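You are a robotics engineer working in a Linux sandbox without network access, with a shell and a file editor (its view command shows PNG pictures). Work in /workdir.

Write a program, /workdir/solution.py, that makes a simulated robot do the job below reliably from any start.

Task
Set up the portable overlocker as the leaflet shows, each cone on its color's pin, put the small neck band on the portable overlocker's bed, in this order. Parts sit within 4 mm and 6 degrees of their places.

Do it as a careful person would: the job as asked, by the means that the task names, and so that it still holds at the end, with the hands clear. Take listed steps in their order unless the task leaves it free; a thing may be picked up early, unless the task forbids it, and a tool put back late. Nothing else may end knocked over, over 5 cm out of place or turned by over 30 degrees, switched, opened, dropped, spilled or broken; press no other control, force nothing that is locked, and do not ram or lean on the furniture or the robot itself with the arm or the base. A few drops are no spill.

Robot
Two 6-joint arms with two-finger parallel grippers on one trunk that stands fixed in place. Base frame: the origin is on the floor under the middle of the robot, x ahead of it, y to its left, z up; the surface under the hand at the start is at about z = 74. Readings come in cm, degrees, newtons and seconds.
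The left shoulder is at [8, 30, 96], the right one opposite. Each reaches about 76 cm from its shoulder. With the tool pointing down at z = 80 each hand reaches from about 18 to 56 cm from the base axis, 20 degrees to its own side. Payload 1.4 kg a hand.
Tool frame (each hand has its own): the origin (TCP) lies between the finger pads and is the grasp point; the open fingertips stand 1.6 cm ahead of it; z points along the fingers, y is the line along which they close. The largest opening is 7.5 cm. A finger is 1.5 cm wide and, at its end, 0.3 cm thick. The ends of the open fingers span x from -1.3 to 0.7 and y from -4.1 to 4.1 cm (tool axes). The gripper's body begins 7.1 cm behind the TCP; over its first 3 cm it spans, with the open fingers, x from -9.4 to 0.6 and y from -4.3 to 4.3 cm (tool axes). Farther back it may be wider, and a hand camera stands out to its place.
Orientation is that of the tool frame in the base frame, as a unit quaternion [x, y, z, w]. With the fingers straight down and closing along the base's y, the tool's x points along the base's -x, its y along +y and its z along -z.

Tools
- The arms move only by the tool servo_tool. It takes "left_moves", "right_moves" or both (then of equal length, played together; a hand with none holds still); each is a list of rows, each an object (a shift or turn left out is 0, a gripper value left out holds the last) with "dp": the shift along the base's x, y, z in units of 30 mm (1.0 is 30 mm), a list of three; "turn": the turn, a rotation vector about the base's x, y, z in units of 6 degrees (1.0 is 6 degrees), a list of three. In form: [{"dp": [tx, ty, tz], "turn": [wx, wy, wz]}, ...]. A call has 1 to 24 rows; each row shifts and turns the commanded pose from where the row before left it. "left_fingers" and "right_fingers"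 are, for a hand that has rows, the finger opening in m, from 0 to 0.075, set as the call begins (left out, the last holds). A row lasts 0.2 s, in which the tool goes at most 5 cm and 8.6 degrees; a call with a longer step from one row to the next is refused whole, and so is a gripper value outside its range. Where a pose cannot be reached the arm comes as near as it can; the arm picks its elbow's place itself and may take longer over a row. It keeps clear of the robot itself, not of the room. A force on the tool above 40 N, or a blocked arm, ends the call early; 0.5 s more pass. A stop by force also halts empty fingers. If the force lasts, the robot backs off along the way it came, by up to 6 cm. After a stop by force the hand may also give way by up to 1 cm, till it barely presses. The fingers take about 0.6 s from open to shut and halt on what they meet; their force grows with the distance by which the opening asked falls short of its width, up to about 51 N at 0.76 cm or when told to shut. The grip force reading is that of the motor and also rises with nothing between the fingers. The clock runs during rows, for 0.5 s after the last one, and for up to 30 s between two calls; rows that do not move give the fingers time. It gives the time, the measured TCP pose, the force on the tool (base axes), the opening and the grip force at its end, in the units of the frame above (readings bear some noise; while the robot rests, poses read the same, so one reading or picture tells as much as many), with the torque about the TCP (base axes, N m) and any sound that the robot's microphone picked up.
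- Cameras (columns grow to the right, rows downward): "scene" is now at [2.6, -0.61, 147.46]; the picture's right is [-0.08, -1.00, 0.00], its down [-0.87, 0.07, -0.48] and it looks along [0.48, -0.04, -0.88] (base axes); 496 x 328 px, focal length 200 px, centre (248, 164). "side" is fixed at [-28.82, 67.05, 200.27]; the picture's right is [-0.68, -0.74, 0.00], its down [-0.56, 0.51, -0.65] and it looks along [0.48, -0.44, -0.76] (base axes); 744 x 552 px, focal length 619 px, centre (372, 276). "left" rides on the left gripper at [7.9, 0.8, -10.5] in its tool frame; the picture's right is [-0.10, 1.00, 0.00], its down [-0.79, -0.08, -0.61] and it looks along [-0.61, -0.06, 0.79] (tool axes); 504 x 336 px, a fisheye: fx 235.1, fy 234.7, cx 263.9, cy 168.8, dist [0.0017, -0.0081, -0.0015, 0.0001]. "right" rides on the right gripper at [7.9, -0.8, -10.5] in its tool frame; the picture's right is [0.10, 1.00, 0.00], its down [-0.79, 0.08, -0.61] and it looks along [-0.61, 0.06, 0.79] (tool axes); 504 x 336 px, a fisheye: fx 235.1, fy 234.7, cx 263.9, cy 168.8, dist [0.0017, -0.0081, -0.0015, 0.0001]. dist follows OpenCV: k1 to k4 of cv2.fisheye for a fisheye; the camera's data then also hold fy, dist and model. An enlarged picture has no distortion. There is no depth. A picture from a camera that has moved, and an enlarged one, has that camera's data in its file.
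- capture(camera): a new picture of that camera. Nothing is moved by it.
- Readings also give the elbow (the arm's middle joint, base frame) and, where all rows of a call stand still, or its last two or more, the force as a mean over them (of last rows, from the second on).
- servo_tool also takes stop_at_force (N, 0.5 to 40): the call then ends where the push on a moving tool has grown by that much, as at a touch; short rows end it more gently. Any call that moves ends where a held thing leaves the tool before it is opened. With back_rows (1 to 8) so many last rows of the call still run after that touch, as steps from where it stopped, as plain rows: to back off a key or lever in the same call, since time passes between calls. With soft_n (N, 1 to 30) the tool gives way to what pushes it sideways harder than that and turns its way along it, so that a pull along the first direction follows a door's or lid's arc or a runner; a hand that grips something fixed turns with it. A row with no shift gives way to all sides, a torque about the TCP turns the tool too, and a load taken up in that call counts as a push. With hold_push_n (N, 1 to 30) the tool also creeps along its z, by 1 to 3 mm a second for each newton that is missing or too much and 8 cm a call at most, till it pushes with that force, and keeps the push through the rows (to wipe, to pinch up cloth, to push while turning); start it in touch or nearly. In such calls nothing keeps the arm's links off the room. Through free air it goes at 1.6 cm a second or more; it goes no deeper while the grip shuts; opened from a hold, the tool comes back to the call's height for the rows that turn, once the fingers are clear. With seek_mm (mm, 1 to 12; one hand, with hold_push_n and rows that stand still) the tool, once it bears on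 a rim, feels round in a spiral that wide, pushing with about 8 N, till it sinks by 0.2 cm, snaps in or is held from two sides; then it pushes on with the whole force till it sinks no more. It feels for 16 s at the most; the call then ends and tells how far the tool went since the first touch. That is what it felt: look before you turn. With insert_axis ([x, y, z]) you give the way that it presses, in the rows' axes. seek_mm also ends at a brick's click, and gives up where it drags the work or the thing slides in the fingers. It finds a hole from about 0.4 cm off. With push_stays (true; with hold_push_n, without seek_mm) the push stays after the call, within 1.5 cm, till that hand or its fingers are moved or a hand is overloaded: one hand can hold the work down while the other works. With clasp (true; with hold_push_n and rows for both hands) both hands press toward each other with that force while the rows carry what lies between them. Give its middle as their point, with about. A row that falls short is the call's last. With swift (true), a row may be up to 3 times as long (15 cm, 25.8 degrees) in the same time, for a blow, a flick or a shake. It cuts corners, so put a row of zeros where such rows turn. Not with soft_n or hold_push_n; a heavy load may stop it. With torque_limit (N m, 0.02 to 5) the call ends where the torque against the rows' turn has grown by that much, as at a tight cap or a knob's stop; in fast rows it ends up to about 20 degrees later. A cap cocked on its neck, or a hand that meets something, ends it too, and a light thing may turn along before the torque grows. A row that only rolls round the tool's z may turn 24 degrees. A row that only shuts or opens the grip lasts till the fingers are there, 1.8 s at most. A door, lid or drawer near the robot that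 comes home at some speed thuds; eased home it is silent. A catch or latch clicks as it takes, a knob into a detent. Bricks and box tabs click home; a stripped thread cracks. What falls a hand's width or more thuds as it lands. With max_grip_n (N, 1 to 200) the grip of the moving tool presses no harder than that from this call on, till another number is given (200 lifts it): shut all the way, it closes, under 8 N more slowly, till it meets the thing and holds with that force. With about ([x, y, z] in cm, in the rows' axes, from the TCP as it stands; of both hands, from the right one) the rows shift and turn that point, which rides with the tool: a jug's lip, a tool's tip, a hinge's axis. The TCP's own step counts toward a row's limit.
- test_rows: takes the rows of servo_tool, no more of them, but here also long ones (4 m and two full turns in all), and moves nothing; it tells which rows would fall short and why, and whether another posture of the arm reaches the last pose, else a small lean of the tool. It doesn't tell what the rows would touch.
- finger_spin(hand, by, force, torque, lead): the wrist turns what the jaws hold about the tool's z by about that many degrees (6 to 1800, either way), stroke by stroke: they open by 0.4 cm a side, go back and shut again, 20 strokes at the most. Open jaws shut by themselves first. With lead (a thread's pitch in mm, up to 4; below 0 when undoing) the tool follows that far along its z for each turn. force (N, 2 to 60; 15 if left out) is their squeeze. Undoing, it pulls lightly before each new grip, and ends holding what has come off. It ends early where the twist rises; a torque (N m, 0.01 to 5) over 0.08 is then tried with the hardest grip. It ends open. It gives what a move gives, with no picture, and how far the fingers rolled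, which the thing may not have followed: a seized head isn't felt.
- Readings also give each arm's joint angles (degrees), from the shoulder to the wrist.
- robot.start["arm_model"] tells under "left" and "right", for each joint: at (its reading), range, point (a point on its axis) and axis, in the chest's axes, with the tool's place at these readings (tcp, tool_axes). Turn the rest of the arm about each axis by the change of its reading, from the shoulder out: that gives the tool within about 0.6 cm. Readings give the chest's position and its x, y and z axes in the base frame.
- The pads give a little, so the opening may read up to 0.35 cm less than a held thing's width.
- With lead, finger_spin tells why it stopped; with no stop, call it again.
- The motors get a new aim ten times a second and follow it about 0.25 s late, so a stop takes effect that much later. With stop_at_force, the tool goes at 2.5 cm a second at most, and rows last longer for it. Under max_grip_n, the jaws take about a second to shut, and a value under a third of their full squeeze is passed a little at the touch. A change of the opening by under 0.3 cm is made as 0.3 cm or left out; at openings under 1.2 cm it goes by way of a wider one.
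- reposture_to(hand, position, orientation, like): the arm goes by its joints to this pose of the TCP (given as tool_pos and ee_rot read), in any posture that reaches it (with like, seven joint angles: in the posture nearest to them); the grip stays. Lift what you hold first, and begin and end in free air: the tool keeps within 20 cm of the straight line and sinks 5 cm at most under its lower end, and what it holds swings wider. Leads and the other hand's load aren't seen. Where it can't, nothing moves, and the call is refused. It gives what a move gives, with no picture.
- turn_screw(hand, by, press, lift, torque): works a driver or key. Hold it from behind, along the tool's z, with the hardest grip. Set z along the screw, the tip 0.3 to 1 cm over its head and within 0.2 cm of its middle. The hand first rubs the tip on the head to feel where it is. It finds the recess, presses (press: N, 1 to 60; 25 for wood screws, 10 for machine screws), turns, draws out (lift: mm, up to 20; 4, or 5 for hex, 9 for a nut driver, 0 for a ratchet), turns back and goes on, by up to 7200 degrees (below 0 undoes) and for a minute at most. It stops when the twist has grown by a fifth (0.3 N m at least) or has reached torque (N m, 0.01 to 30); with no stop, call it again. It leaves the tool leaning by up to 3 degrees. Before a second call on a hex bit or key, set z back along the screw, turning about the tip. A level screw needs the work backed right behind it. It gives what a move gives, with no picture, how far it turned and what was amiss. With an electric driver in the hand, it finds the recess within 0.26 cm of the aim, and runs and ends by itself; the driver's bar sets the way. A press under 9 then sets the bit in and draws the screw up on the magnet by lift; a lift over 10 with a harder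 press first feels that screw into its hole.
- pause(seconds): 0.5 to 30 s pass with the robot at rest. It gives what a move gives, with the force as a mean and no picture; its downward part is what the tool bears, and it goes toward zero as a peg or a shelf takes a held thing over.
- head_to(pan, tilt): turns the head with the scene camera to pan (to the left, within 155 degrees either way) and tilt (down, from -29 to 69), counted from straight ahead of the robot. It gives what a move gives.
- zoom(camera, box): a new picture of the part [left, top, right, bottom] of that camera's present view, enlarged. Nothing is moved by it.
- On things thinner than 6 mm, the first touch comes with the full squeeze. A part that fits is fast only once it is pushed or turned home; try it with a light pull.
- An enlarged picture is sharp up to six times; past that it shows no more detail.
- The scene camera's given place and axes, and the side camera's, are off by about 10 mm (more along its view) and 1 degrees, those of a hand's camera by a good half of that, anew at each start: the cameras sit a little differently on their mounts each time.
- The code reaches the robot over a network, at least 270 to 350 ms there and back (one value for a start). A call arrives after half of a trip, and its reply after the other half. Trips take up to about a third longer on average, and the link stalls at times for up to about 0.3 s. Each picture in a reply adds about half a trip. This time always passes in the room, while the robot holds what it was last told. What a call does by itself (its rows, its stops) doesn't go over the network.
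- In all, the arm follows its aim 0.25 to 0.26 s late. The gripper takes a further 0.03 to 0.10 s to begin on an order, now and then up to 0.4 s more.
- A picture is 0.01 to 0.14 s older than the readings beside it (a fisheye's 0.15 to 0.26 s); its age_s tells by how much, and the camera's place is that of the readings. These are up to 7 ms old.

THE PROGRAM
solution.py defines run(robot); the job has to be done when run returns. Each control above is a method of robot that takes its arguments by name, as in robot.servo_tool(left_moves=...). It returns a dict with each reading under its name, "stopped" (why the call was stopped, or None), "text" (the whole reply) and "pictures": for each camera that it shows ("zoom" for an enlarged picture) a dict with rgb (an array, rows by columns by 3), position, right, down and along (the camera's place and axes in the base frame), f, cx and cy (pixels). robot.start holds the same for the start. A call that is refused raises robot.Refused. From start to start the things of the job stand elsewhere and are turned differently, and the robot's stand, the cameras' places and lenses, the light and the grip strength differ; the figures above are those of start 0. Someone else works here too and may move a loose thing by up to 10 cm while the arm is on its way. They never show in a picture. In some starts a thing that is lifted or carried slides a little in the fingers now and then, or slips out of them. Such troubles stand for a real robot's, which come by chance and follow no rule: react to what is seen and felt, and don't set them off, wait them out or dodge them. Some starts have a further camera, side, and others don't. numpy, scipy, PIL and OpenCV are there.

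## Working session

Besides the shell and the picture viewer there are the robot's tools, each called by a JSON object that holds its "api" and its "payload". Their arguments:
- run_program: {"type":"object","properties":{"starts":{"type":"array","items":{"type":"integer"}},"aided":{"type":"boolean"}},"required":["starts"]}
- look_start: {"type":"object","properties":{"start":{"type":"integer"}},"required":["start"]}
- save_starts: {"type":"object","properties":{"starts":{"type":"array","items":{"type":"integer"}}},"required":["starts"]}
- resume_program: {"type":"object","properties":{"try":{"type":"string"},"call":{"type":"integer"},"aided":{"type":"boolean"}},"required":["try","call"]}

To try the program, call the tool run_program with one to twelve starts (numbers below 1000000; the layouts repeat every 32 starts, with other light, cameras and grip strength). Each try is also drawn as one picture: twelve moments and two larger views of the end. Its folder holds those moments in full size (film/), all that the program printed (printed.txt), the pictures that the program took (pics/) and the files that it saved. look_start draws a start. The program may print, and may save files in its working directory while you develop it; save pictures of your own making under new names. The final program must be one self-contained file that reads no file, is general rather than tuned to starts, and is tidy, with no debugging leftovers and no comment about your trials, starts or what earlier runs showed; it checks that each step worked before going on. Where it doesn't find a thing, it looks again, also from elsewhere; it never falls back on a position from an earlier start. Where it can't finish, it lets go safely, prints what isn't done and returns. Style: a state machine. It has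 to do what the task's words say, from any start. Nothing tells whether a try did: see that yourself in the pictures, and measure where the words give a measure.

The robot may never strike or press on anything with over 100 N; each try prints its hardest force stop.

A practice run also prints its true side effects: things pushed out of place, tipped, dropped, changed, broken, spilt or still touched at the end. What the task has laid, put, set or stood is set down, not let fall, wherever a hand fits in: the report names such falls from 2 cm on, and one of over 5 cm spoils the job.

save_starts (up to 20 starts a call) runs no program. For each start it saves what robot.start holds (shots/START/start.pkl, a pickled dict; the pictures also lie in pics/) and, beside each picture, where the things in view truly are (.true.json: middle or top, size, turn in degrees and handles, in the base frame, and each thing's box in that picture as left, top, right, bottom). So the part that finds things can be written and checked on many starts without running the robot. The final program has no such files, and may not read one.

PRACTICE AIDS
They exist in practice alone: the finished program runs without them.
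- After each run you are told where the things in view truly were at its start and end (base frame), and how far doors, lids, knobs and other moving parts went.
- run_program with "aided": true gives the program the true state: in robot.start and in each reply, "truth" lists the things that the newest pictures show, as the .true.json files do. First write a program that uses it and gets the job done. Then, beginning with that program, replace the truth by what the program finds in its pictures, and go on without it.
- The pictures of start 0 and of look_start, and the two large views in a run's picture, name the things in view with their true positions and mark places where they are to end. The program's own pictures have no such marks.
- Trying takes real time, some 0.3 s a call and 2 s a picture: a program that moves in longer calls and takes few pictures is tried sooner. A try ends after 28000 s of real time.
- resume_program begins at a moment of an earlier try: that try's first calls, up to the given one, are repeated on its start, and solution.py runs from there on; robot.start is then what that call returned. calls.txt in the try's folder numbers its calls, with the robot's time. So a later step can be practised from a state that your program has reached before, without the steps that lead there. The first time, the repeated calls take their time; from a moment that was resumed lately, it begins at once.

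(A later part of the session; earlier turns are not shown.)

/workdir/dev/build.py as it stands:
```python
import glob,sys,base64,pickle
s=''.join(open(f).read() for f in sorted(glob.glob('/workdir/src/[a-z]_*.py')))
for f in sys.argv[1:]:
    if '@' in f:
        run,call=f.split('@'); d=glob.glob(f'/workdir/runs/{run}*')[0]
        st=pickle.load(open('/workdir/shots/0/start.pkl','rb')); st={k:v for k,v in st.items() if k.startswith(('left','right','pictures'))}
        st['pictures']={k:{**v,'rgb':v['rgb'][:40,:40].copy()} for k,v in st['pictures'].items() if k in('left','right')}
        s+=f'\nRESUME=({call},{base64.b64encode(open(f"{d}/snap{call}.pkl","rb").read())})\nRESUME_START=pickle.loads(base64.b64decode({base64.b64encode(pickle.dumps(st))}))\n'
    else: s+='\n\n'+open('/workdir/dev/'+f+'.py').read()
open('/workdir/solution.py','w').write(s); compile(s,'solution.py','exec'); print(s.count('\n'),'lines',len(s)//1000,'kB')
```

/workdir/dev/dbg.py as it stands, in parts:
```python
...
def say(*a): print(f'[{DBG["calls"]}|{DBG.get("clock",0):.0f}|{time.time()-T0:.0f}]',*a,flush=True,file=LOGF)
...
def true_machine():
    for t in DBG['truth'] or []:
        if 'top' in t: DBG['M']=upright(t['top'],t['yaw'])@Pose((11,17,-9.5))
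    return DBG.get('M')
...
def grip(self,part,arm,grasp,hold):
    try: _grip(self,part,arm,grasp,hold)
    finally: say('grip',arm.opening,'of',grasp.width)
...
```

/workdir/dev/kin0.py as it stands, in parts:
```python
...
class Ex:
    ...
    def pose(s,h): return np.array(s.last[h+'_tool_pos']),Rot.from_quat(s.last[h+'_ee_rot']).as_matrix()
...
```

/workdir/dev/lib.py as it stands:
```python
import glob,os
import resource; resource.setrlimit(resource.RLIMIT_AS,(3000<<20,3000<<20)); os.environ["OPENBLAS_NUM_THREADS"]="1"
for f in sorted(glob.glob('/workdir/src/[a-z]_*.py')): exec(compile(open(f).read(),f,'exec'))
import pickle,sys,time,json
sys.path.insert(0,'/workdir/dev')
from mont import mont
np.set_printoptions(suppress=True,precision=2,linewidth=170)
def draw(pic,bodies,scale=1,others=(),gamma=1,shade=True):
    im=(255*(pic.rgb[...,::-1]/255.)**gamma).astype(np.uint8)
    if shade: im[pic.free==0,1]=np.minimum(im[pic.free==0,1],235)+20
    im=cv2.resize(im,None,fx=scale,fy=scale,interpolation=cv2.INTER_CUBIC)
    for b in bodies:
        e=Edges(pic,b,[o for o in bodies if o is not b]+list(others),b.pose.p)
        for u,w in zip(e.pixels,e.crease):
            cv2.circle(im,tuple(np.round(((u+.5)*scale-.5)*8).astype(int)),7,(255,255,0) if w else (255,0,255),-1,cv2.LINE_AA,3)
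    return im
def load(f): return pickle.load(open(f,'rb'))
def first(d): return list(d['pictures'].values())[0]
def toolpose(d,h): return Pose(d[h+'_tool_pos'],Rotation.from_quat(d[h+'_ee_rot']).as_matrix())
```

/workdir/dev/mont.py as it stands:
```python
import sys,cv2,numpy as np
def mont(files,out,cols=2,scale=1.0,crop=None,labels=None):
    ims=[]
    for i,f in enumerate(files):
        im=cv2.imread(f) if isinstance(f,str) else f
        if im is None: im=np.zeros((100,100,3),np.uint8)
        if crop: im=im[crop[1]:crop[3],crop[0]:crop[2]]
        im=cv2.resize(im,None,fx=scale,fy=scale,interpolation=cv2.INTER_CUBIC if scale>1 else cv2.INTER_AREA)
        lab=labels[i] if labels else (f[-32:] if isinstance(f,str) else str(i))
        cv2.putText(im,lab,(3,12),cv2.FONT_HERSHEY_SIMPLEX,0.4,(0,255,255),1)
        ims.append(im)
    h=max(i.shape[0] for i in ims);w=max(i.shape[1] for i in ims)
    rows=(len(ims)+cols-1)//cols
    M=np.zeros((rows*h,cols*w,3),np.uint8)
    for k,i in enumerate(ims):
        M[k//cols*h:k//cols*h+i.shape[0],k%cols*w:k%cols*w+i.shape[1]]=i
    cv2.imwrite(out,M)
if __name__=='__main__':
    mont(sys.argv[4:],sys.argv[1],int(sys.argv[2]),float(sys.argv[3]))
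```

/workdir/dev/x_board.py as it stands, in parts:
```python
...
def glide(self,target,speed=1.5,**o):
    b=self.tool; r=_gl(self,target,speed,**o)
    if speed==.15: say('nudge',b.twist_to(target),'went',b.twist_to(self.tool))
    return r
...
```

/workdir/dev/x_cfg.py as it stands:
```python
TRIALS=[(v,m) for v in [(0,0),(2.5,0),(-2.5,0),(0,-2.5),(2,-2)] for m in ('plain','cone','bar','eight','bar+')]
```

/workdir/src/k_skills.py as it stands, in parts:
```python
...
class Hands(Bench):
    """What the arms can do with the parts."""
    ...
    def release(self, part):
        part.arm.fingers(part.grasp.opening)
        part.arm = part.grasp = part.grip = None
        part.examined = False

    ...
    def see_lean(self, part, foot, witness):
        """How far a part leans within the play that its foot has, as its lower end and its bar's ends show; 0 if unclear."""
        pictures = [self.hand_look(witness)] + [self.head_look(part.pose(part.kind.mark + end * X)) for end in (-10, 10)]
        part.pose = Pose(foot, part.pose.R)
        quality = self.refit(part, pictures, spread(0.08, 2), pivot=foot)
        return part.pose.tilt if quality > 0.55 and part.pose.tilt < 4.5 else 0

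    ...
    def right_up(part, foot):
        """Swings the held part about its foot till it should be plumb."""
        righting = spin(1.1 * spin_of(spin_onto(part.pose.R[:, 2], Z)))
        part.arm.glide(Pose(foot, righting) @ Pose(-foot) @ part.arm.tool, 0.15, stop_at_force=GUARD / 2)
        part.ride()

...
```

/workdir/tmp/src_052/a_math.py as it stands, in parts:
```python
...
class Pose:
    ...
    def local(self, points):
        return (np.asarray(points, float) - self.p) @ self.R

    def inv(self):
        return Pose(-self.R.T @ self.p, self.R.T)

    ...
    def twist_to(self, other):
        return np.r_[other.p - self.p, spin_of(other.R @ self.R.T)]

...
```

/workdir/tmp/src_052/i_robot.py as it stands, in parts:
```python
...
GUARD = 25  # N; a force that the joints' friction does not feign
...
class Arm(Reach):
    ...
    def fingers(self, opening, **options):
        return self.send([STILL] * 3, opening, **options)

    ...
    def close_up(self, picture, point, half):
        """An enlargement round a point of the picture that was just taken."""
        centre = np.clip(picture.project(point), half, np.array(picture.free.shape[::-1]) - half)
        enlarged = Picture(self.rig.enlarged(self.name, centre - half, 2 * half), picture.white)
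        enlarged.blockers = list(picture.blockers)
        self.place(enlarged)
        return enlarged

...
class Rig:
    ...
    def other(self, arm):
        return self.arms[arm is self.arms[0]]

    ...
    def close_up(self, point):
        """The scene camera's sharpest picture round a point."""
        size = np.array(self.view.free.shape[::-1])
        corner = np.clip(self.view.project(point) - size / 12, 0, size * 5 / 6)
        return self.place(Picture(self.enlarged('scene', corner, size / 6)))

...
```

```bash
cd /workdir; python dev/off.py 062_start131@341,306 062_start130; python dev/build.py dbg
```

```text
131 341 en cone 1.8 l w4.5 0.3(t48 h-16) 0.2(t50 h-20)  1s | 2pt 50/50 x32 z131 0.0s | 6pt 56/25 x53 z98 0.1s
131 306 ue cone 0.4 l w4.5 0.2(t39 h-10) 0.2(t40 h-20)  1s | 2pt 50/50 x32 z131 0.0s | 6pt 77/48 x39 z103 0.1s
130 60 tension 2.4 r w5.5 0.2(t20 h-2) 2.2(t20 h90)  1s | 2pt 40/40 x32 z131 0.0s | 11pt 89/37 x29 z96 6.5s
130 106 catcher 2.5 r w0.25 0.7(t30 h-91) 1.0(t30 h90)  6s | 2pt 60/60 x32 z131 0.0s | 7pt 51/50 x47 z83 0.8s
130 162  holder 0.5 l w3.3 0.2(t20 h-10) 0.3(t20 h-20)  1s | 2pt 53/53 x32 z131 0.0s | 6pt 72/61 x34 z92 0.8s
130 196  holder 0.4 l w3.3 0.2(t10 h30) 0.2(t10 h-0)  1s | 2pt 53/53 x28 z131 0.0s | 6pt 86/60 x29 z95 0.0s
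130 236  holder 0.4 l w3.3 0.2(t10 h10) 0.2(t10 h-20)  1s | 2pt 53/53 x26 z131 0.0s | 6pt 55/40 x27 z93 0.0s
130 272  holder 0.4 l w3.3 0.2(t10 h-10) 0.2(t10 h-20)  1s | 2pt 53/53 x26 z131 0.0s | 6pt 38/24 x27 z94 0.0s
130 307 ue cone 0.3 l w4.5 0.2(t19 h-11) 0.2(t20 h-20)  1s | 2pt 41/41 x32 z131 0.0s | 6pt 79/55 x34 z104 0.0s
130 343 en cone 0.3 l w4.5 0.2(t19 h-1) 0.2(t20 h-20)  1s | 2pt 49/49 x32 z131 0.0s | 6pt 52/27 x40 z108 0.0s
130 377 ed cone 0.3 l w4.5 0.2(t19 h4) 0.2(t20 h-20)  1s | 2pt 41/41 x32 z131 0.0s | 6pt 38/26 x37 z99 0.0s
130 412 ow cone 0.3 l w4.5 0.2(t20 h5) 0.2(t20 h-30)  1s | 2pt 46/46 x32 z131 0.0s | 9pt 66/60 x29 z101 1.1s
130 448 ad tree 1.5 r w1.45 0.9(t75 h48) 0.6(t76 h50)  6s | 7pt 60/56 x32 z131 1.5s | 6pt 145/69 x37 z125 0.3s
130 553 ck band 3.3 r w0.6 1.1(t1 h-159) 2.2(t0 h0)  1s | 2pt 52/52 x31 z131 0.0s | 8pt 71/62 x29 z97 1.6s
2926 lines 149 kB
```

{"api": "run_program", "payload": {"starts": [134,135,136,137,138,142], "aided": true}}

```text
start 134: the program ran to its end; ended at 1045 s after 638 calls; force stops 0; side effects: none; picture: runs/063_start134/film.png
truly, at the start (base frame, cm): cone holder middle [27.5, 32.8, 76.5], turned 90.0 degrees; thread cone middle [51.5, 24.0, 80.4], turned 90.0 degrees; cone holder middle [27.5, 24.2, 76.5], turned 90.0 degrees; thread cone middle [42.5, 33.0, 80.4], turned 90.0 degrees; cone holder middle [37.8, 41.7, 75.7], turned 179.0 degrees; thread cone middle [59.1, 34.1, 79.6], turned 162.0 degrees; cone holder middle [34.5, 24.2, 76.5], turned 90.0 degrees; thread cone middle [42.5, 24.0, 80.4], turned 90.0 degrees; thread tree middle [51.0, -39.7, 89.0], turned 0.0 degrees; bed extension middle [52.3, -23.5, 78.4], turned 92.0 degrees; trim catcher middle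 [51.0, -33.0, 76.8], turned 0.0 degrees; small neck band middle [31.5, -29.3, 74.2], its own corners [[28.0, -37.2, 74.1], [34.6, -37.3, 74.1], [34.9, -37.2, 74.2], [28.3, -37.2, 74.3]], 55% lying open; portable overlocker's bed top [31.7, -3.3, 83.5], turned 0.0 degrees; cone board middle [40.0, 28.5, 75.1], turned -90.0 degrees; fittings board middle [51.0, -32.0, 76.0], turned -90.0 degrees; grey cardigan middle [54.5, 50.9, 76.8], its own corners (two of the hem, then the upper outer ends) [[55.3, 58.3, 74.3], [61.5, 43.0, 74.3], [54.4, 45.4, 74.5], [48.8, 51.1, 74.2]], the middle of its top edge [60.3, 53.6, 74.2], 16% lying open
truly, at the end (base frame, cm): cone holder middle [37.6, 13.7, 79.2], turned 41.0 degrees; thread cone middle [30.6, 13.6, 83.5], turned 70.0 degrees; cone holder middle [30.6, 13.7, 79.2], turned 100.0 degrees; thread cone middle [37.6, 13.6, 83.5], turned 51.0 degrees; cone holder middle [55.0, 13.7, 79.2], turned 136.0 degrees; thread cone middle [48.0, 13.7, 83.5], turned 136.0 degrees; cone holder middle [47.9, 13.6, 79.2], turned 82.0 degrees; thread cone middle [55.1, 13.6, 83.5], turned 81.0 degrees; thread tree middle [42.1, 13.6, 91.7], turned 0.0 degrees; bed extension middle [29.5, -3.3, 79.8], turned -180.0 degrees; trim catcher middle [52.4, -16.2, 77.2], turned 0.0 degrees; small neck band middle [33.4, -3.3, 84.0], its own corners [[29.3, -10.8, 83.6], [35.9, -11.4, 83.6], [36.3, -11.2, 83.7], [29.7, -11.0, 83.7]], 53% lying open; portable overlocker's bed top [31.7, -3.3, 83.5], turned 0.0 degrees
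all done
real 853s, cpu 102s, 638 calls, 439 MB

start 135: the program ran to its end; ended at 1072 s after 639 calls; force stops 0; side effects: none; picture: runs/063_start135/film.png
truly, at the start (base frame, cm): cone holder middle [27.5, 32.8, 76.5], turned 90.0 degrees; thread cone middle [56.1, 24.9, 80.4], turned -135.0 degrees; cone holder middle [27.5, 24.2, 76.5], turned 90.0 degrees; thread cone middle [44.6, 36.2, 80.4], turned -88.0 degrees; cone holder middle [37.0, 36.9, 76.4], turned 164.0 degrees; thread cone middle [51.5, 33.0, 80.4], turned 90.0 degrees; cone holder middle [34.5, 24.2, 76.5], turned 90.0 degrees; thread cone middle [44.0, 26.0, 80.4], turned -17.0 degrees; thread tree middle [52.8, -40.3, 89.0], turned 3.0 degrees; bed extension middle [59.5, -25.9, 78.4], turned 90.0 degrees; trim catcher middle [52.3, -33.5, 76.8], turned 3.0 degrees; small neck band middle [31.5, -29.3, 74.2], its own corners [[28.0, -37.2, 74.1], [34.6, -37.3, 74.1], [34.9, -37.2, 74.2], [28.3, -37.2, 74.3]], 55% lying open; portable overlocker's bed top [31.7, -3.3, 83.5], turned 0.0 degrees; cone board middle [40.0, 28.5, 75.1], turned -90.0 degrees; fittings board middle [52.3, -32.5, 76.0], turned -87.0 degrees; grey cardigan middle [54.5, 50.9, 76.8], its own corners (two of the hem, then the upper outer ends) [[55.3, 58.3, 74.3], [61.5, 43.0, 74.3], [54.4, 45.4, 74.5], [48.8, 51.1, 74.2]], the middle of its top edge [60.3, 53.6, 74.2], 16% lying open
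truly, at the end (base frame, cm): cone holder middle [30.5, 13.7, 79.2], turned 30.0 degrees; thread cone middle [30.6, 13.5, 83.5], turned -165.0 degrees; cone holder middle [37.6, 13.7, 79.2], turned 100.0 degrees; thread cone middle [37.8, 13.7, 83.5], turned 64.0 degrees; cone holder middle [55.0, 13.7, 79.2], turned 80.0 degrees; thread cone middle [48.0, 13.6, 83.5], turned 65.0 degrees; cone holder middle [48.0, 13.7, 79.2], turned 141.0 degrees; thread cone middle [55.2, 13.6, 83.5], turned -29.0 degrees; thread tree middle [42.7, 13.7, 91.7], turned 0.0 degrees; bed extension middle [29.5, -3.3, 79.8], turned -180.0 degrees; trim catcher middle [52.4, -16.2, 77.2], turned -180.0 degrees; small neck band middle [32.3, -4.3, 84.0], its own corners [[30.8, -12.6, 83.6], [37.2, -11.2, 83.6], [35.9, -11.7, 83.8], [29.3, -12.2, 83.7]], 53% lying open; portable overlocker's bed top [31.7, -3.3, 83.5], turned 0.0 degrees
setback: out of reach of the left arm
all done
real 857s, cpu 92s, 639 calls, 421 MB

start 136: the program ran to its end; ended at 938 s after 535 calls; force stops 0; side effects: none; picture: runs/063_start136/film.png
truly, at the start (base frame, cm): cone holder middle [32.5, 37.8, 76.5], turned 90.0 degrees; thread cone middle [55.4, 29.7, 80.4], turned -79.0 degrees; cone holder middle [32.5, 29.2, 76.5], turned 90.0 degrees; thread cone middle [47.5, 38.0, 80.4], turned 90.0 degrees; cone holder middle [39.5, 37.8, 76.5], turned 90.0 degrees; thread cone middle [56.5, 38.0, 80.4], turned 90.0 degrees; cone holder middle [39.5, 29.2, 76.5], turned 90.0 degrees; thread cone middle [47.5, 29.0, 80.4], turned 90.0 degrees; thread tree middle [56.0, -34.7, 89.0], turned 0.0 degrees; bed extension middle [56.0, -19.8, 78.4], turned -90.0 degrees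; trim catcher middle [56.0, -28.0, 76.8], turned 0.0 degrees; small neck band middle [36.5, -24.3, 74.2], its own corners [[33.0, -32.2, 74.1], [39.6, -32.3, 74.1], [39.9, -32.2, 74.2], [33.3, -32.2, 74.3]], 55% lying open; portable overlocker's bed top [36.7, 1.7, 83.5], turned 0.0 degrees; fittings board middle [56.0, -27.0, 76.0], turned -90.0 degrees; orange shorts middle [57.5, -49.5, 78.2], its own corners (two of the hem, then the upper outer ends) [[52.7, -46.7, 74.1], [56.1, -55.1, 74.1], [61.3, -51.9, 74.4], [61.2, -47.0, 74.1]], the middle of its top edge [64.9, -47.5, 74.2], 19% lying open; cone board middle [45.0, 33.5, 75.1], turned -90.0 degrees
truly, at the end (base frame, cm): cone holder middle [35.6, 18.7, 79.2], turned 60.0 degrees; thread cone middle [35.7, 18.5, 83.5], turned -99.0 degrees; cone holder middle [42.6, 18.7, 79.2], turned 80.0 degrees; thread cone middle [42.7, 18.6, 83.5], turned 65.0 degrees; cone holder middle [60.0, 18.7, 79.2], turned 69.0 degrees; thread cone middle [53.1, 18.6, 83.5], turned 58.0 degrees; cone holder middle [53.0, 18.7, 79.2], turned 81.0 degrees; thread cone middle [60.1, 18.6, 83.5], turned 79.0 degrees; thread tree middle [47.7, 18.7, 91.7], turned 0.0 degrees; bed extension middle [34.5, 1.8, 79.8], turned 0.0 degrees; trim catcher middle [57.4, -11.2, 77.2], turned 0.0 degrees; small neck band middle [36.6, 1.4, 84.0], its own corners [[32.6, -6.1, 83.6], [39.3, -6.5, 83.6], [39.5, -6.3, 83.7], [32.8, -6.2, 83.8]], 52% lying open; portable overlocker's bed top [36.7, 1.7, 83.5], turned 0.0 degrees
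all done
real 696s, cpu 87s, 535 calls, 416 MB

start 137: the program ran to its end; ended at 1111 s after 674 calls; force stops 0; side effects: none; picture: runs/063_start137/film.png
truly, at the start (base frame, cm): cone holder middle [22.5, 37.8, 76.5], turned 90.0 degrees; thread cone middle [57.1, 36.5, 79.6], turned -113.0 degrees; cone holder middle [22.5, 29.2, 76.5], turned 90.0 degrees; thread cone middle [37.5, 38.0, 80.4], turned 90.0 degrees; cone holder middle [27.2, 46.3, 75.7], turned 73.0 degrees; thread cone middle [46.5, 38.0, 80.4], turned 90.0 degrees; cone holder middle [29.5, 29.2, 76.5], turned 90.0 degrees; thread cone middle [37.5, 29.0, 80.4], turned 90.0 degrees; thread tree middle [48.6, -37.2, 89.0], turned 2.0 degrees; bed extension middle [48.0, -22.3, 78.4], turned -88.0 degrees; trim catcher middle [48.3, -30.5, 76.8], turned 2.0 degrees; small neck band middle [26.5, -24.3, 74.2], its own corners [[23.0, -32.2, 74.1], [29.6, -32.3, 74.1], [29.9, -32.2, 74.2], [23.3, -32.2, 74.3]], 55% lying open; portable overlocker's bed top [26.7, 1.7, 83.5], turned 0.0 degrees; cone board middle [35.0, 33.5, 75.1], turned -90.0 degrees; fittings board middle [48.3, -29.5, 76.0], turned -88.0 degrees; orange shorts middle [47.5, -49.5, 78.2], its own corners (two of the hem, then the upper outer ends) [[42.7, -46.7, 74.1], [46.1, -55.1, 74.1], [51.3, -51.9, 74.4], [51.2, -47.0, 74.1]], the middle of its top edge [54.9, -47.5, 74.2], 19% lying open
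truly, at the end (base frame, cm): cone holder middle [32.6, 18.7, 79.2], turned 9.0 degrees; thread cone middle [25.7, 18.6, 83.5], turned -151.0 degrees; cone holder middle [25.6, 18.7, 79.2], turned 109.0 degrees; thread cone middle [32.7, 18.6, 83.5], turned 44.0 degrees; cone holder middle [42.9, 18.7, 79.2], turned 33.0 degrees; thread cone middle [43.1, 18.6, 83.5], turned 56.0 degrees; cone holder middle [50.0, 18.7, 79.2], turned 90.0 degrees; thread cone middle [50.0, 18.5, 83.5], turned 82.0 degrees; thread tree middle [37.1, 18.7, 91.7], turned 0.0 degrees; bed extension middle [24.6, 1.6, 79.8], turned 0.0 degrees; trim catcher middle [47.4, -11.2, 77.2], turned -180.0 degrees; small neck band middle [27.6, 1.2, 84.0], its own corners [[24.7, -6.7, 83.6], [31.3, -6.4, 83.7], [30.8, -6.4, 83.8], [24.1, -6.5, 83.7]], 53% lying open; portable overlocker's bed top [26.7, 1.7, 83.5], turned 0.0 degrees
setback: the hand did not get to the cone holder
all done
real 890s, cpu 105s, 674 calls, 417 MB

start 138: the program ran to its end; ended at 900 s after 525 calls; force stops 0; side effects: none; picture: runs/063_start138/film.png
truly, at the start (base frame, cm): cone holder middle [32.5, 27.8, 76.5], turned 90.0 degrees; thread cone middle [66.7, 22.1, 79.6], turned 160.0 degrees; cone holder middle [32.5, 19.2, 76.5], turned 90.0 degrees; thread cone middle [47.5, 28.0, 80.4], turned 90.0 degrees; cone holder middle [35.0, 36.8, 75.7], turned 87.0 degrees; thread cone middle [55.0, 18.3, 80.4], turned -24.0 degrees; cone holder middle [39.5, 19.2, 76.5], turned 90.0 degrees; thread cone middle [46.9, 20.1, 80.4], turned 179.0 degrees; thread tree middle [55.5, -46.8, 89.0], turned 1.0 degrees; bed extension middle [55.2, -31.8, 78.4], turned -89.0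 degrees; trim catcher middle [55.4, -40.0, 76.8], turned 1.0 degrees; small neck band middle [36.5, -34.3, 74.2], its own corners [[33.0, -42.2, 74.1], [39.6, -42.3, 74.1], [39.9, -42.2, 74.2], [33.3, -42.2, 74.3]], 55% lying open; portable overlocker's bed top [36.7, -8.3, 83.5], turned 0.0 degrees; cone board middle [45.0, 23.5, 75.1], turned -90.0 degrees; grey cardigan middle [59.5, 45.9, 76.8], its own corners (two of the hem, then the upper outer ends) [[60.3, 53.3, 74.3], [66.5, 38.0, 74.3], [59.4, 40.4, 74.5], [53.8, 46.1, 74.2]], the middle of its top edge [65.3, 48.6, 74.2], 16% lying open; orange shorts middle [57.5, -59.5, 78.2], its own corners (two of the hem, then the upper outer ends) [[52.7, -56.7, 74.1], [56.1, -65.1, 74.1], [61.3, -61.9, 74.4], [61.2, -57.0, 74.1]], the middle of its top edge [64.9, -57.5, 74.2], 19% lying open
truly, at the end (base frame, cm): cone holder middle [35.5, 8.7, 79.2], turned 82.0 degrees; thread cone middle [35.5, 8.7, 83.5], turned 136.0 degrees; cone holder middle [42.5, 8.7, 79.2], turned 89.0 degrees; thread cone middle [42.4, 8.8, 83.5], turned 60.0 degrees; cone holder middle [53.0, 8.7, 79.2], turned 52.0 degrees; thread cone middle [53.1, 8.6, 83.5], turned -34.0 degrees; cone holder middle [59.9, 8.7, 79.2], turned 89.0 degrees; thread cone middle [60.1, 8.6, 83.5], turned 168.0 degrees; thread tree middle [47.7, 8.7, 91.7], turned 0.0 degrees; bed extension middle [34.5, -8.4, 79.8], turned 0.0 degrees; trim catcher middle [57.4, -21.1, 77.2], turned 1.0 degrees; small neck band middle [37.0, -7.9, 84.7], its own corners [[42.7, -2.3, 83.6], [37.9, -0.1, 83.6], [37.9, 0.0, 84.5], [42.9, -2.2, 84.1]], 47% lying open; portable overlocker's bed top [36.7, -8.3, 83.5], turned 0.0 degrees
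all done
real 703s, cpu 85s, 525 calls, 420 MB

start 142: the program ran to its end; ended at 1031 s after 617 calls; force stops 0; side effects: none; picture: runs/063_start142/film.png
truly, at the start (base frame, cm): cone holder middle [22.5, 27.8, 76.5], turned 90.0 degrees; thread cone middle [46.5, 19.0, 80.4], turned 90.0 degrees; cone holder middle [22.5, 19.2, 76.5], turned 90.0 degrees; thread cone middle [44.0, 39.3, 77.4], turned -2.0 degrees; cone holder middle [35.3, 36.5, 75.7], turned -31.0 degrees; thread cone middle [56.9, 22.7, 79.6], turned -139.0 degrees; cone holder middle [29.5, 19.2, 76.5], turned 90.0 degrees; thread cone middle [37.3, 22.9, 80.4], turned 135.0 degrees; thread tree middle [47.6, -45.7, 89.0], turned 7.0 degrees; bed extension middle [45.9, -30.8, 78.4], turned -83.0 degrees; trim catcher middle [46.9, -39.0, 76.8], turned 7.0 degrees; small neck band middle [26.5, -34.3, 74.2], its own corners [[23.0, -42.2, 74.1], [29.6, -42.3, 74.1], [29.9, -42.2, 74.2], [23.3, -42.2, 74.3]], 55% lying open; portable overlocker's bed top [26.7, -8.3, 83.5], turned 0.0 degrees; cone board middle [35.0, 23.5, 75.1], turned -90.0 degrees; orange shorts middle [47.5, -59.5, 78.2], its own corners (two of the hem, then the upper outer ends) [[42.7, -56.7, 74.1], [46.1, -65.1, 74.1], [51.3, -61.9, 74.4], [51.2, -57.0, 74.1]], the middle of its top edge [54.9, -57.5, 74.2], 19% lying open; grey cardigan middle [49.4, 46.1, 76.6], its own corners (two of the hem, then the upper outer ends) [[50.3, 53.3, 74.3], [56.5, 38.0, 74.3], [49.2, 40.6, 74.5], [43.9, 46.2, 74.3]], the middle of its top edge [55.4, 48.6, 74.2], 16% lying open
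truly, at the end (base frame, cm): cone holder middle [32.5, 8.7, 79.2], turned 118.0 degrees; thread cone middle [25.6, 8.6, 83.5], turned 60.0 degrees; cone holder middle [25.6, 8.7, 79.2], turned 80.0 degrees; thread cone middle [32.5, 8.8, 83.5], turned -150.0 degrees; cone holder middle [50.0, 8.6, 79.2], turned -40.0 degrees; thread cone middle [42.9, 8.7, 83.5], turned -155.0 degrees; cone holder middle [43.0, 8.7, 79.2], turned 143.0 degrees; thread cone middle [49.8, 8.7, 83.5], turned 120.0 degrees; thread tree middle [37.7, 8.7, 91.7], turned 0.0 degrees; bed extension middle [24.5, -8.4, 79.8], turned 0.0 degrees; trim catcher middle [47.4, -21.2, 77.2], turned 180.0 degrees; small neck band middle [28.5, -8.0, 84.1], its own corners [[29.4, 0.2, 83.6], [23.1, -1.8, 83.6], [26.5, -0.1, 83.6], [33.0, -0.5, 83.6]], 60% lying open; portable overlocker's bed top [26.7, -8.3, 83.5], turned 0.0 degrees
all done
real 843s, cpu 114s, 617 calls, 420 MB
```

```bash
cd /workdir; dev/sm 063; for r in 134 137; do echo; dev/lg 063_start$r | awk '/SEAT thread tree/{f=1} /PLAN neck|PLAN band/{f=0} f' | sed 's/refit thread tree//; s/refit tree//' | cut -c1-130 | tail -n +6; done
```

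```text
## 063_start134 all done real 853s, cpu 102s, 638 calls, 439 MB 
[108] == PLAN trim catcher 2.0 right w0.25 [ 50.43 -33.4 74.45] 0.2(t20 h-1) 0.2(t20 h-30) via [ 29.27 -49.95 74. ] 150/0 
## 063_start135 all done real 857s, cpu 92s, 639 calls, 421 MB 
[325] !! SETBACK out of reach of the left arm
[327] == PLAN blue cone 1.5 left w4.5 [54.49 12.77 87.13] None 0.2(t18 h31) via [31.54 46.41 74.01] 0/0 
## 063_start136 all done real 696s, cpu 87s, 535 calls, 416 MB 
[407] == PLAN thread tree 3.0 right w1.4 [ 57.62 -35.14 74.61] 0.1(t50 h-1) 0.2(t50 h0) via [ 34. -20. 82.8] 0/0 air 
## 063_start137 all done real 890s, cpu 105s, 674 calls, 417 MB 
[152] !! SETBACK the hand did not get to the cone holder
[449] == PLAN thread tree 3.8 right w1.4 [ 48.71 -38.85 74.62] 0.4(t60 h1) 0.6(t60 h0) via [ 34. -20. 82.8] 0/0 air 
## 063_start138 all done real 703s, cpu 85s, 525 calls, 420 MB 
## 063_start142 all done real 843s, cpu 114s, 617 calls, 420 MB 
[381] == PLAN red cone 5.2 left w5.3 [45.09 32.31 75.96] 0.4(t18 h87) 0.3(t11 h5) via [30.66 43.08 76.98] 30/96 
```

```bash
cd /workdir; for r in 134 137; do echo; cat runs/063_start$r/log.txt | awk '/SEAT thread tree/{f=1} /PLAN neck/{f=0} f' | sed 's/refit thread tree//; s/  */ /g' | cut -c1-130 | tail -n +4; done
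```

```text
[488|856|624] lower F3 from [-0.04 -0.11 3.45] h -0.14 [0.39 0.38] [-0. -2. 3.]
[493|857|630] q0.95 at [0.03 0.03 3.5 ] t0.9 y-0.4 d0.04/2.1 err [ 0.02 0.02 -0. ] true tilt 1 yaw 0.0
[499|863|639] q0.95 at [-0.07 -0.01 3.45] t1.1 y-0.4 d0.09/1.0 err [ 0.09 -0.06 -0.05] true tilt 0 yaw 0.0
[505|869|649] q0.95 at [0.01 0.01 3.51] t0.6 y-0.7 d0.01/0.8 err [-0.03 -0.03 0.01] true tilt 1 yaw 0.0
[511|874|657] q0.93 at [0.01 0.01 3.5 ] t0.6 y-0.7 d0.01/0.3 err [-0.02 -0.05 0. ] true tilt 0 yaw 0.0
[518|881|664] q0.96 at [-0.07 -0.01 3.44] t1.1 y-0.3 d0.09/1.0 err [ 0.06 0.03 -0.06] true tilt 2 yaw 0.0
[520|886|667] grip 1.43 of 1.45
[523|886|670] q0.95 at [0.02 0. 3.49] t1.6 y-0.5 d0.02/0.6 err [ 0.04 -0.06 -0.02] true tilt 2 yaw 0.0
[527|891|676] q0.96 at [0. 0.01 3.5 ] t0.7 y-0.5 d0.01/0.3 err [-0.06 -0.03 -0. ] true tilt 1 yaw 0.0
[531|894|682] q0.97 at [-0.01 0.02 3.48] t0.2 y-0.3 d0.03/0.1 err [ 0.04 0.01 -0.02] true tilt 0 yaw 0.0
[535|898|687] q0.96 at [0. 0.02 3.47] t2.5 y-0.3 d0.04/2.5 err [-0.01 -0. -0.04] true tilt 3 yaw 0.0
[537|904|690] grip 1.43 of 1.45
[540|904|694] q0.95 at [-0.01 0.04 3.49] t2.7 y-0.3 d0.04/0.2 err [-0.01 -0.02 -0.03] true tilt 3 yaw 0.0
[544|909|702] q0.96 at [0.01 0.03 3.46] t0.8 y-0.7 d0.05/0.5 err [ 0. -0.03 -0.04] true tilt 1 yaw 0.0
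[548|913|709] q0.95 at [-0.04 0.02 3.48] t0.2 y-0.6 d0.05/0.2 err [-0.01 0.05 -0.02] true tilt 0 yaw 0.0
[552|917|714] q0.96 at [-0.03 0.03 3.47] t1.6 y-0.4 d0.05/1.5 err [ 0.05 0.02 -0.03] true tilt 2 yaw 0.0
[554|922|717] grip 1.43 of 1.45
[557|922|721] q0.95 at [-0.04 0.01 3.5 ] t1.7 y-0.4 d0.04/0.2 err [ 0.01 0.02 -0.01] true tilt 2 yaw 0.0
[561|927|728] q0.95 at [-0.03 0.02 3.49] t0.5 y-0.1 d0.04/0.4 err [-0.02 0.02 -0.01] true tilt 1 yaw 0.0
[565|930|735] q0.96 at [0. 0.01 3.48] t0.1 y-0.3 d0.02/0.2 err [-0. -0.02 -0.02] true tilt 0 yaw 0.0
[569|934|740] q0.93 at [-0.03 0.03 3.5 ] t2.5 y-0.4 d0.04/2.6 err [-0. 0.02 -0.02] true tilt 3 yaw 0.0
[571|940|742] grip 1.43 of 1.45
[574|940|746] q0.93 at [-0.04 0.02 3.49] t2.7 y-0.4 d0.04/0.2 err [ 0.03 0.04 -0.03] true tilt 3 yaw 0.0
[578|945|753] q0.96 at [-0.02 0.02 3.47] t0.7 y-0.3 d0.04/0.4 err [ 0.01 0.01 -0.03] true tilt 1 yaw 0.0
[582|948|760] q0.95 at [-0.02 0.02 3.47] t0.3 y-0.5 d0.04/0.2 err [ 0.03 0.07 -0.03] true tilt 0 yaw 0.0
[586|952|765] q0.98 at [0.07 0. 3.46] t2.7 y-0.3 d0.08/2.5 err [ 0.01 0.09 -0.06] true tilt 3 yaw 0.0
[587|956|766] == CHECK thread tree
[591|958|769] q0.96 at [-0.1 -0.02 3.6 ] t2.6 y-0.5 d0.22/0.2 err [-0.16 0.04 0.08] true tilt 3 yaw 0.0
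[600|971|777] survey M [42.13 13.56 74. ] -0.4 lost [] heaps 3

[509|892|623] lower F3 from [-0.01 0.03 3.61] h -0.14 [ 0.29 -0.38] [-2. 0. 6.]
[514|894|629] q0.89 at [-0.02 -0.01 3.5 ] t0.9 y-1.1 d0.02/2.0 err [-0.08 0. 0. ] true tilt 1 yaw 0.0
[520|899|638] q0.87 at [-0.01 -0. 3.52] t0.7 y-1.2 d0.02/0.7 err [-0.03 0.01 0.02] true tilt 1 yaw 0.0
[526|905|647] q0.84 at [ 0.03 -0.01 3.58] t0.4 y-0.9 d0.09/0.8 err [ 0.14 -0.02 0.08] true tilt 0 yaw 0.0
[532|911|656] q0.86 at [-0.01 -0. 3.51] t0.6 y-1.3 d0.02/0.7 err [-0.06 -0.06 0.01] true tilt 1 yaw 0.0
[539|918|663] q0.91 at [ 0.01 -0. 3.53] t2.6 y-0.9 d0.03/2.7 err [-0.04 -0.08 0.01] true tilt 3 yaw 0.0
[541|924|665] grip 1.43 of 1.45
[546|926|671] q0.86 at [ 0.02 -0. 3.53] t2.5 y-0.7 d0.04/0.2 err [-0. -0.06 0.02] true tilt 2 yaw 0.0
[552|933|683] q0.85 at [-0.01 0. 3.52] t0.3 y-0.9 d0.03/0.2 err [-0.05 -0.07 0.02] true tilt 0 yaw 0.0
[558|939|689] q0.89 at [-0.02 0.01 3.57] t2.1 y-0.7 d0.07/2.4 err [ 0.07 -0.08 0.06] true tilt 3 yaw 0.0
[560|945|691] grip 1.43 of 1.45
[565|947|699] q0.90 at [0.01 0. 3.53] t2.7 y-0.8 d0.03/0.6 err [-0.06 -0.09 0.01] true tilt 3 yaw 0.0
[571|953|707] q0.87 at [-0.01 -0. 3.5 ] t0.2 y-1.0 d0.01/0.1 err [ 0.01 -0.07 0. ] true tilt 0 yaw 0.0
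[577|960|712] q0.89 at [-0.04 0. 3.48] t2.5 y-1.0 d0.04/2.4 err [-0.01 0.02 -0.03] true tilt 3 yaw 0.0
[579|966|715] grip 1.43 of 1.45
[584|967|722] q0.94 at [-0.05 0. 3.49] t2.7 y-1.0 d0.05/0.2 err [ 0.02 0.03 -0.03] true tilt 3 yaw 0.0
[590|974|734] q0.87 at [-0.04 0. 3.48] t0.2 y-1.2 d0.04/0.2 err [-0.04 0.05 -0.02] true tilt 0 yaw 0.0
[596|980|739] q0.91 at [-0.02 -0. 3.49] t1.5 y-0.9 d0.02/1.3 err [-0.03 0. -0.01] true tilt 1 yaw 0.0
[598|986|741] grip 1.43 of 1.45
[603|988|748] q0.91 at [-0. 0. 3.5] t1.5 y-0.8 d0.01/0.1 err [-0.01 0.01 -0. ] true tilt 1 yaw 0.0
[609|994|757] q0.81 at [ 0. -0.01 3.5 ] t0.4 y-0.8 d0.01/0.3 err [-0.02 -0.01 0. ] true tilt 0 yaw 0.0
[615|999|765] q0.89 at [ 0. -0.01 3.51] t0.1 y-0.8 d0.01/0.1 err [-0.09 -0.03 0.01] true tilt 0 yaw 0.0
[621|1005|771] q0.81 at [ 0. -0. 3.54] t0.5 y0.0 d0.04/1.0 err [0.47 0. 0.04] true tilt 3 yaw 0.0
[622|1009|772] == CHECK thread tree
[624|1009|774] q0.93 at [ 0.04 -0.18 3.5 ] t2.6 y-0.8 d0.19/2.3 err [-0.01 -0.08 -0.01] true tilt 3 yaw 0.0
[633|1021|781] survey M [38.45 17.58 74. ] -0.8 lost [] heaps 3
```

```bash
cd /workdir; ls runs/063_start134/snap* | tr '\n' ' '; grep "PLAN thread" runs/063_start13[47]/log.txt | cut -c1-160; cat > dev/x_rel.py <<'E'
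def tt():
    t=[t for t in DBG['truth'] if 'tree' in t['name'] and 'centre' in t][0]; return true_machine().local(t['centre'])[:2],t['tilt']
def stand_plumb(self,part,foot):
    arm,witness,grasp,hold=part.arm,self.rig.other(part.arm),part.grasp,None
    for mode in MODES:
        if hold:
            arm.glide(part.pose@hold,0.3,stop_at_force=GUARD/2)
            sq=part.kind.squeeze
            if 'soft' in mode: part.kind.squeeze=3
            self.grip(part,arm,grasp,hold); part.kind.squeeze=sq
        elif 'soft' in mode: arm.fingers(0,max_grip_n=3)
        for n in range(4):
            if self.see_lean(part,foot,witness)<0.35: break
            self.right_up(part,foot)
        hold=part.grip.inv(); b=arm.reading; t0=tt(); o=arm.opening; f=arm.force
        if 'cage' in mode:
            arm.fingers(o+0.32); self.rig.close_up(foot+15*Z); t0=t0,tt()
        self.release(part); self.see_lean(part,foot,witness)
        say('TRIAL',mode,n,t0,'->',tt(),'hand',b.twist_to(arm.reading),'open',o,'F',f,arm.force)
    raise SystemExit
Hands.stand_plumb=stand_plumb
_r=run
def run(robot):
    try: _r(robot)
    except SystemExit: pass
E
echo "MODES=['plain','soft','soft','soft cage','soft cage','cage','cage','soft','soft cage','plain','soft']" > dev/x_cfg.py
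```

```text
runs/063_start134/snap108.pkl runs/063_start134/snap135.pkl runs/063_start134/snap172.pkl runs/063_start134/snap203.pkl runs/063_start134/snap235.pkl runs/063_start134/snap271.pkl runs/063_start134/snap310.pkl runs/063_start134/snap342.pkl runs/063_start134/snap375.pkl runs/063_start134/snap407.pkl runs/063_start134/snap441.pkl runs/063_start134/snap58.pkl runs/063_start134/snap600.pkl runs/063_start134/log.txt:[441|770|567] == PLAN thread tree 1.4 right w1.45 [ 50.2  -40.3   74.69] 0.8(t75 h49) 0.6(t76 h50) final  
runs/063_start137/log.txt:[449|772|550] == PLAN thread tree 3.8 right w1.4 [ 48.71 -38.85  74.62] 0.4(t60 h1) 0.6(t60 h0) via [ 34.  -20.   82.8] 0/0 air 
runs/063_start137/log.txt:[485|854|593] == PLAN thread tree 0.5 left w1.45 [ 33.94 -19.7   82.33] None 0.5(t76 h-61) final  
```

```bash
cd /workdir; python dev/build.py dbg x_cfg x_rel 063_start134@441
```

```text
2959 lines 26416 kB
```

{"api": "resume_program", "payload": {"try": "063_start134", "call": 441, "aided": true}}

```text
start 134: the program ran to its end; ended at 1060 s after 256 calls; force stops 0; side effects: ps is still touched; picture: runs/064_start134/film.png
truly, at the start (base frame, cm): cone holder middle [27.5, 32.8, 76.5], turned 90.0 degrees; thread cone middle [51.5, 24.0, 80.4], turned 90.0 degrees; cone holder middle [27.5, 24.2, 76.5], turned 90.0 degrees; thread cone middle [42.5, 33.0, 80.4], turned 90.0 degrees; cone holder middle [37.8, 41.7, 75.7], turned 179.0 degrees; thread cone middle [59.1, 34.1, 79.6], turned 162.0 degrees; cone holder middle [34.5, 24.2, 76.5], turned 90.0 degrees; thread cone middle [42.5, 24.0, 80.4], turned 90.0 degrees; thread tree middle [51.0, -39.7, 89.0], turned 0.0 degrees; bed extension middle [52.3, -23.5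, 78.4], turned 92.0 degrees; trim catcher middle [51.0, -33.0, 76.8], turned 0.0 degrees; small neck band middle [31.5, -29.3, 74.2], its own corners [[28.0, -37.2, 74.1], [34.6, -37.3, 74.1], [34.9, -37.2, 74.2], [28.3, -37.2, 74.3]], 55% lying open; portable overlocker's bed top [31.7, -3.3, 83.5], turned 0.0 degrees; cone board middle [40.0, 28.5, 75.1], turned -90.0 degrees; fittings board middle [51.0, -32.0, 76.0], turned -90.0 degrees; grey cardigan middle [54.5, 50.9, 76.8], its own corners (two of the hem, then the upper outer ends) [[55.3, 58.3, 74.3], [61.5, 43.0, 74.3], [54.4, 45.4, 74.5], [48.8, 51.1, 74.2]], the middle of its top edge [60.3, 53.6, 74.2], 16% lying open
truly, at the end (base frame, cm): cone holder middle [37.6, 13.7, 79.2], turned 41.0 degrees; thread cone middle [30.6, 13.6, 83.5], turned 70.0 degrees; cone holder middle [30.6, 13.7, 79.2], turned 100.0 degrees; thread cone middle [37.6, 13.6, 83.5], turned 51.0 degrees; cone holder middle [55.0, 13.7, 79.2], turned 136.0 degrees; thread cone middle [48.0, 13.7, 83.5], turned 136.0 degrees; cone holder middle [47.9, 13.6, 79.2], turned 82.0 degrees; thread cone middle [55.1, 13.6, 83.5], turned 81.0 degrees; thread tree middle [42.3, 13.7, 91.7], turned 0.0 degrees; bed extension middle [29.6, -3.2, 79.8], turned -180.0 degrees; trim catcher middle [52.4, -16.2, 77.2], turned 0.0 degrees; small neck band middle [31.5, -29.3, 74.2], its own corners [[28.0, -37.2, 74.1], [34.6, -37.3, 74.1], [34.9, -37.2, 74.2], [28.3, -37.2, 74.3]], 55% lying open; portable overlocker's bed top [31.7, -3.3, 83.5], turned 0.0 degrees; portable overlocker middle [43.5, -0.5, 86.7], turned 0.0 degrees; cone board middle [40.0, 28.5, 75.1], turned -90.0 degrees; grey cardigan middle [54.5, 50.9, 76.8], its own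 corners (two of the hem, then the upper outer ends) [[55.3, 58.3, 74.3], [61.5, 43.0, 74.3], [54.4, 45.4, 74.5], [48.8, 51.1, 74.2]], the middle of its top edge [60.3, 53.6, 74.2], 16% lying open
real 672s, cpu 39s, 697 calls, 230 MB
```

```bash
cd /workdir; grep -E "TRIAL|SETB" runs/064*/log.txt | sed 's/array//g; s/  */ /g' | cut -d']' -f2- | cut -c1-220
```

```text
 TRIAL plain 1 (([0.1, 0. ]), 0) -> (([0., 0.]), 0) hand [-0.03 -0.01 -0.08 -0.1 0.06 0.11] open 1.41 F [-1.4 0.4 1.6] [-0.2 0.3 0.5]
 TRIAL soft 0 (([0.1, 0. ]), 0) -> (([0.3, 0. ]), 1) hand [-0.1 0.03 -0.02 -0.16 0.03 0.2 ] open 1.46 F [0. 1.3 1.2] [-0.4 -1. -0.2]
 TRIAL soft 2 (([0., 0.]), 0) -> (([-0.6, 0. ]), 3) hand [-0.01 -0.04 -0.01 0.03 -0.18 -0.35] open 1.46 F [0.9 0.8 0.2] [0.8 0.6 1. ]
 TRIAL soft cage 2 ((([0.1, 0. ]), 0), (([0., 0.]), 0)) -> (([0., 0.]), 0) hand [-0.07 -0.08 -0.16 0.01 0.47 0.21] open 1.46 F [ 1.4 1.6 -0.1] [ 0.5 2. -1.4]
 TRIAL soft cage 1 ((([0., 0.]), 0), (([-0.1, 0. ]), 0)) -> (([0., 0.]), 0) hand [ 0.1 0.04 0.09 -0.08 -0.03 -0.06] open 1.46 F [-2. -2.4 0.8] [ 1.2 0.4 -0.6]
 TRIAL cage 0 ((([0., 0.]), 0), (([0., 0.]), 0)) -> (([0., 0.]), 0) hand [ 0.05 -0.12 -0.13 0.06 0.03 -0.08] open 1.41 F [ 0.4 -0.6 0.3] [-0.2 -0.2 0.8]
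 TRIAL cage 0 ((([0. , 0.1]), 0), (([-0.2, 0. ]), 1)) -> (([-0.6, 0. ]), 3) hand [-0.08 -0.01 -0.05 0.11 -0.21 0.19] open 1.41 F [-1.1 -1.2 -0.5] [ 0.4 -0.4 1.9]
 TRIAL soft 3 (([ 0.1, -0.1]), 0) -> (([ 0. , -0.2]), 1) hand [ 0.06 -0.06 -0.02 -0.03 0.06 -0.03] open 1.46 F [-0.1 0. 2.5] [ 0.4 0.6 -0.4]
 TRIAL soft cage 3 ((([0.1, 0. ]), 0), (([0.3, 0. ]), 1)) -> (([0.6, 0. ]), 3) hand [-0.01 -0.05 -0.11 -0.3 -0.12 0.04] open 1.46 F [ 2.9 2.6 -0.5] [-1.7 -0.7 2. ]
 TRIAL plain 2 (([ 0. , -0.1]), 0) -> (([0., 0.]), 0) hand [-0.03 0.02 0. -0.19 -0.33 0.22] open 1.43 F [ 1.2 -0.4 1.9] [0.4 0.4 0.4]
 TRIAL soft 0 (([0., 0.]), 0) -> (([-0.4, 0. ]), 2) hand [0. 0. 0. 0. 0. 0.] open 1.46 F [-0.1 0. 1.5] [-0.5 -1.2 0.9]
```

```bash
cd /workdir; cat > tmp/t7.py <<'E'
exec(open('/workdir/dev/lib.py').read())
import re
class U(pickle.Unpickler):
    def find_class(self,m,n): return globals()[n] if n in globals() and not m.startswith(('numpy','scipy','builtins','copyreg')) else super().find_class(m,n)
for d in sorted(glob.glob('/workdir/runs/06[2-4]*')):
    fits=U(open(d+'/fits.pkl','rb')).load(); log=open(d+'/log.txt').read()
    out=[]; 
    ev=[(int(m.group(1)),'G') for m in re.finditer(r'\[(\d+)\|[^\n]*grip 1\.[34]',log)]
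    for r in fits:
        if r['body'].shapes[0].colour=='metal' and len(r['pics'])==3 and abs(r['cov'][0,0]-.0064)<1e-4:
            v=r['fit'].pose.R[:,2]*57.3; ev.append((r['call'],f'({v[0]:.1f},{v[1]:.1f})'))
    print(d[-12:],len(fits),' '.join(s for _,s in sorted(ev)))
E
python tmp/t7.py
```

```text
062_start130 243 G (0.4,0.3) (0.1,-0.1) (0.1,-2.5) G (0.0,-2.6) (0.8,0.0) (-0.3,0.2) (0.1,0.0)
062_start131 261 G G (-0.0,-0.9) (-0.1,-0.6) (0.1,-0.1) (-0.1,0.0)
062_start132 248 G G (0.3,-0.5) (0.1,-0.2) (-0.1,-1.6) G (0.6,-1.7) (-0.4,0.0) (-0.2,0.1) (0.0,0.2)
062_start133 257 G (-0.3,-0.3) (-0.2,-0.1) (-0.5,-2.2) G (0.1,-1.9) (-0.1,-0.2) (-0.1,-2.3) G (-0.2,-2.1) (0.2,-0.2) (-0.1,0.0)
062_start140 245 G (0.7,0.7) (0.1,0.1) (-0.3,0.5)
062_start144 315 G (1.2,1.0) (0.3,-0.1) (-0.1,-2.5) G (-1.2,-2.3) (0.5,0.1) (0.4,0.1) (-0.3,0.1) (-2.3,-2.5) G (-2.4,-2.5) (0.4,0.5) (0.2,0.2) (-0.1,-0.0)
063_start134 316 G (0.8,0.4) (1.1,-0.2) (-0.6,-0.2) (-0.1,0.6) (-1.1,0.2) G (-1.6,-0.2) (-0.7,0.2) (0.2,-0.1) (-0.1,-2.5) G (-0.0,-2.7) (0.8,-0.3) (0.1,0.1) (-0.1,1.6) G (-0.2,1.6) (-0.4,0.4) (-0.0,-0.1) (2.5,-0.1) G (2.7,0.1) (0.5,-0.5) (-0.2,-0.2) (-2.7,-0.0)
063_start135 261 G (0.7,0.7) (-0.0,-0.2) (0.0,-2.6) G (-0.1,-2.6) (0.7,0.2) (-0.1,0.2) (-0.0,-0.0)
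063_start136 244 G G (0.6,-0.9) (0.2,-0.3) (-0.1,-0.0) (-0.1,-0.1)
063_start137 305 G G (0.5,-0.8) (-0.1,-0.7) (0.4,-0.0) (-0.6,0.2) (-2.6,0.1) G (-2.5,0.2) (0.3,0.1) (-2.1,0.1) G (-2.7,0.1) (0.1,0.1) (2.5,0.0) G (2.7,0.1) (-0.0,-0.2) (-0.9,-1.2) G (-0.9,-1.2) (-0.1,-0.4) (0.1,-0.1) (-0.5,0.0)
063_start138 221 (0.1,0.2) (-0.2,-0.0)
063_start142 238 G (0.4,0.2) (0.1,-0.4) (0.3,0.1) (0.1,0.1)
064_start134 162 G (0.6,0.5) (0.1,-0.2) (-0.2,0.1) G (0.2,-0.2) (0.8,0.1) G (0.8,0.1) (0.5,-0.2) (-0.3,0.1) (-2.6,0.1) G (-2.6,0.5) (0.0,0.6) (0.0,0.0) (-0.1,0.0) G (0.3,-0.7) (-0.0,-0.2) (-0.1,0.1) G (-0.1,0.1) (-0.3,0.1) G (-0.3,0.2) (-2.6,0.1) G (-2.6,0.3) (-0.2,0.5) (0.4,0.1) (0.3,-0.2) (-0.0,-0.9) G (-0.1,-0.9) (0.3,-0.3) (0.3,0.2) (0.1,0.1) (2.5,0.0) G (1.8,0.9) (0.3,-0.5) (-0.1,-0.1) (-0.2,-0.0) G (-0.1,-0.1) (-1.9,-0.0)
```

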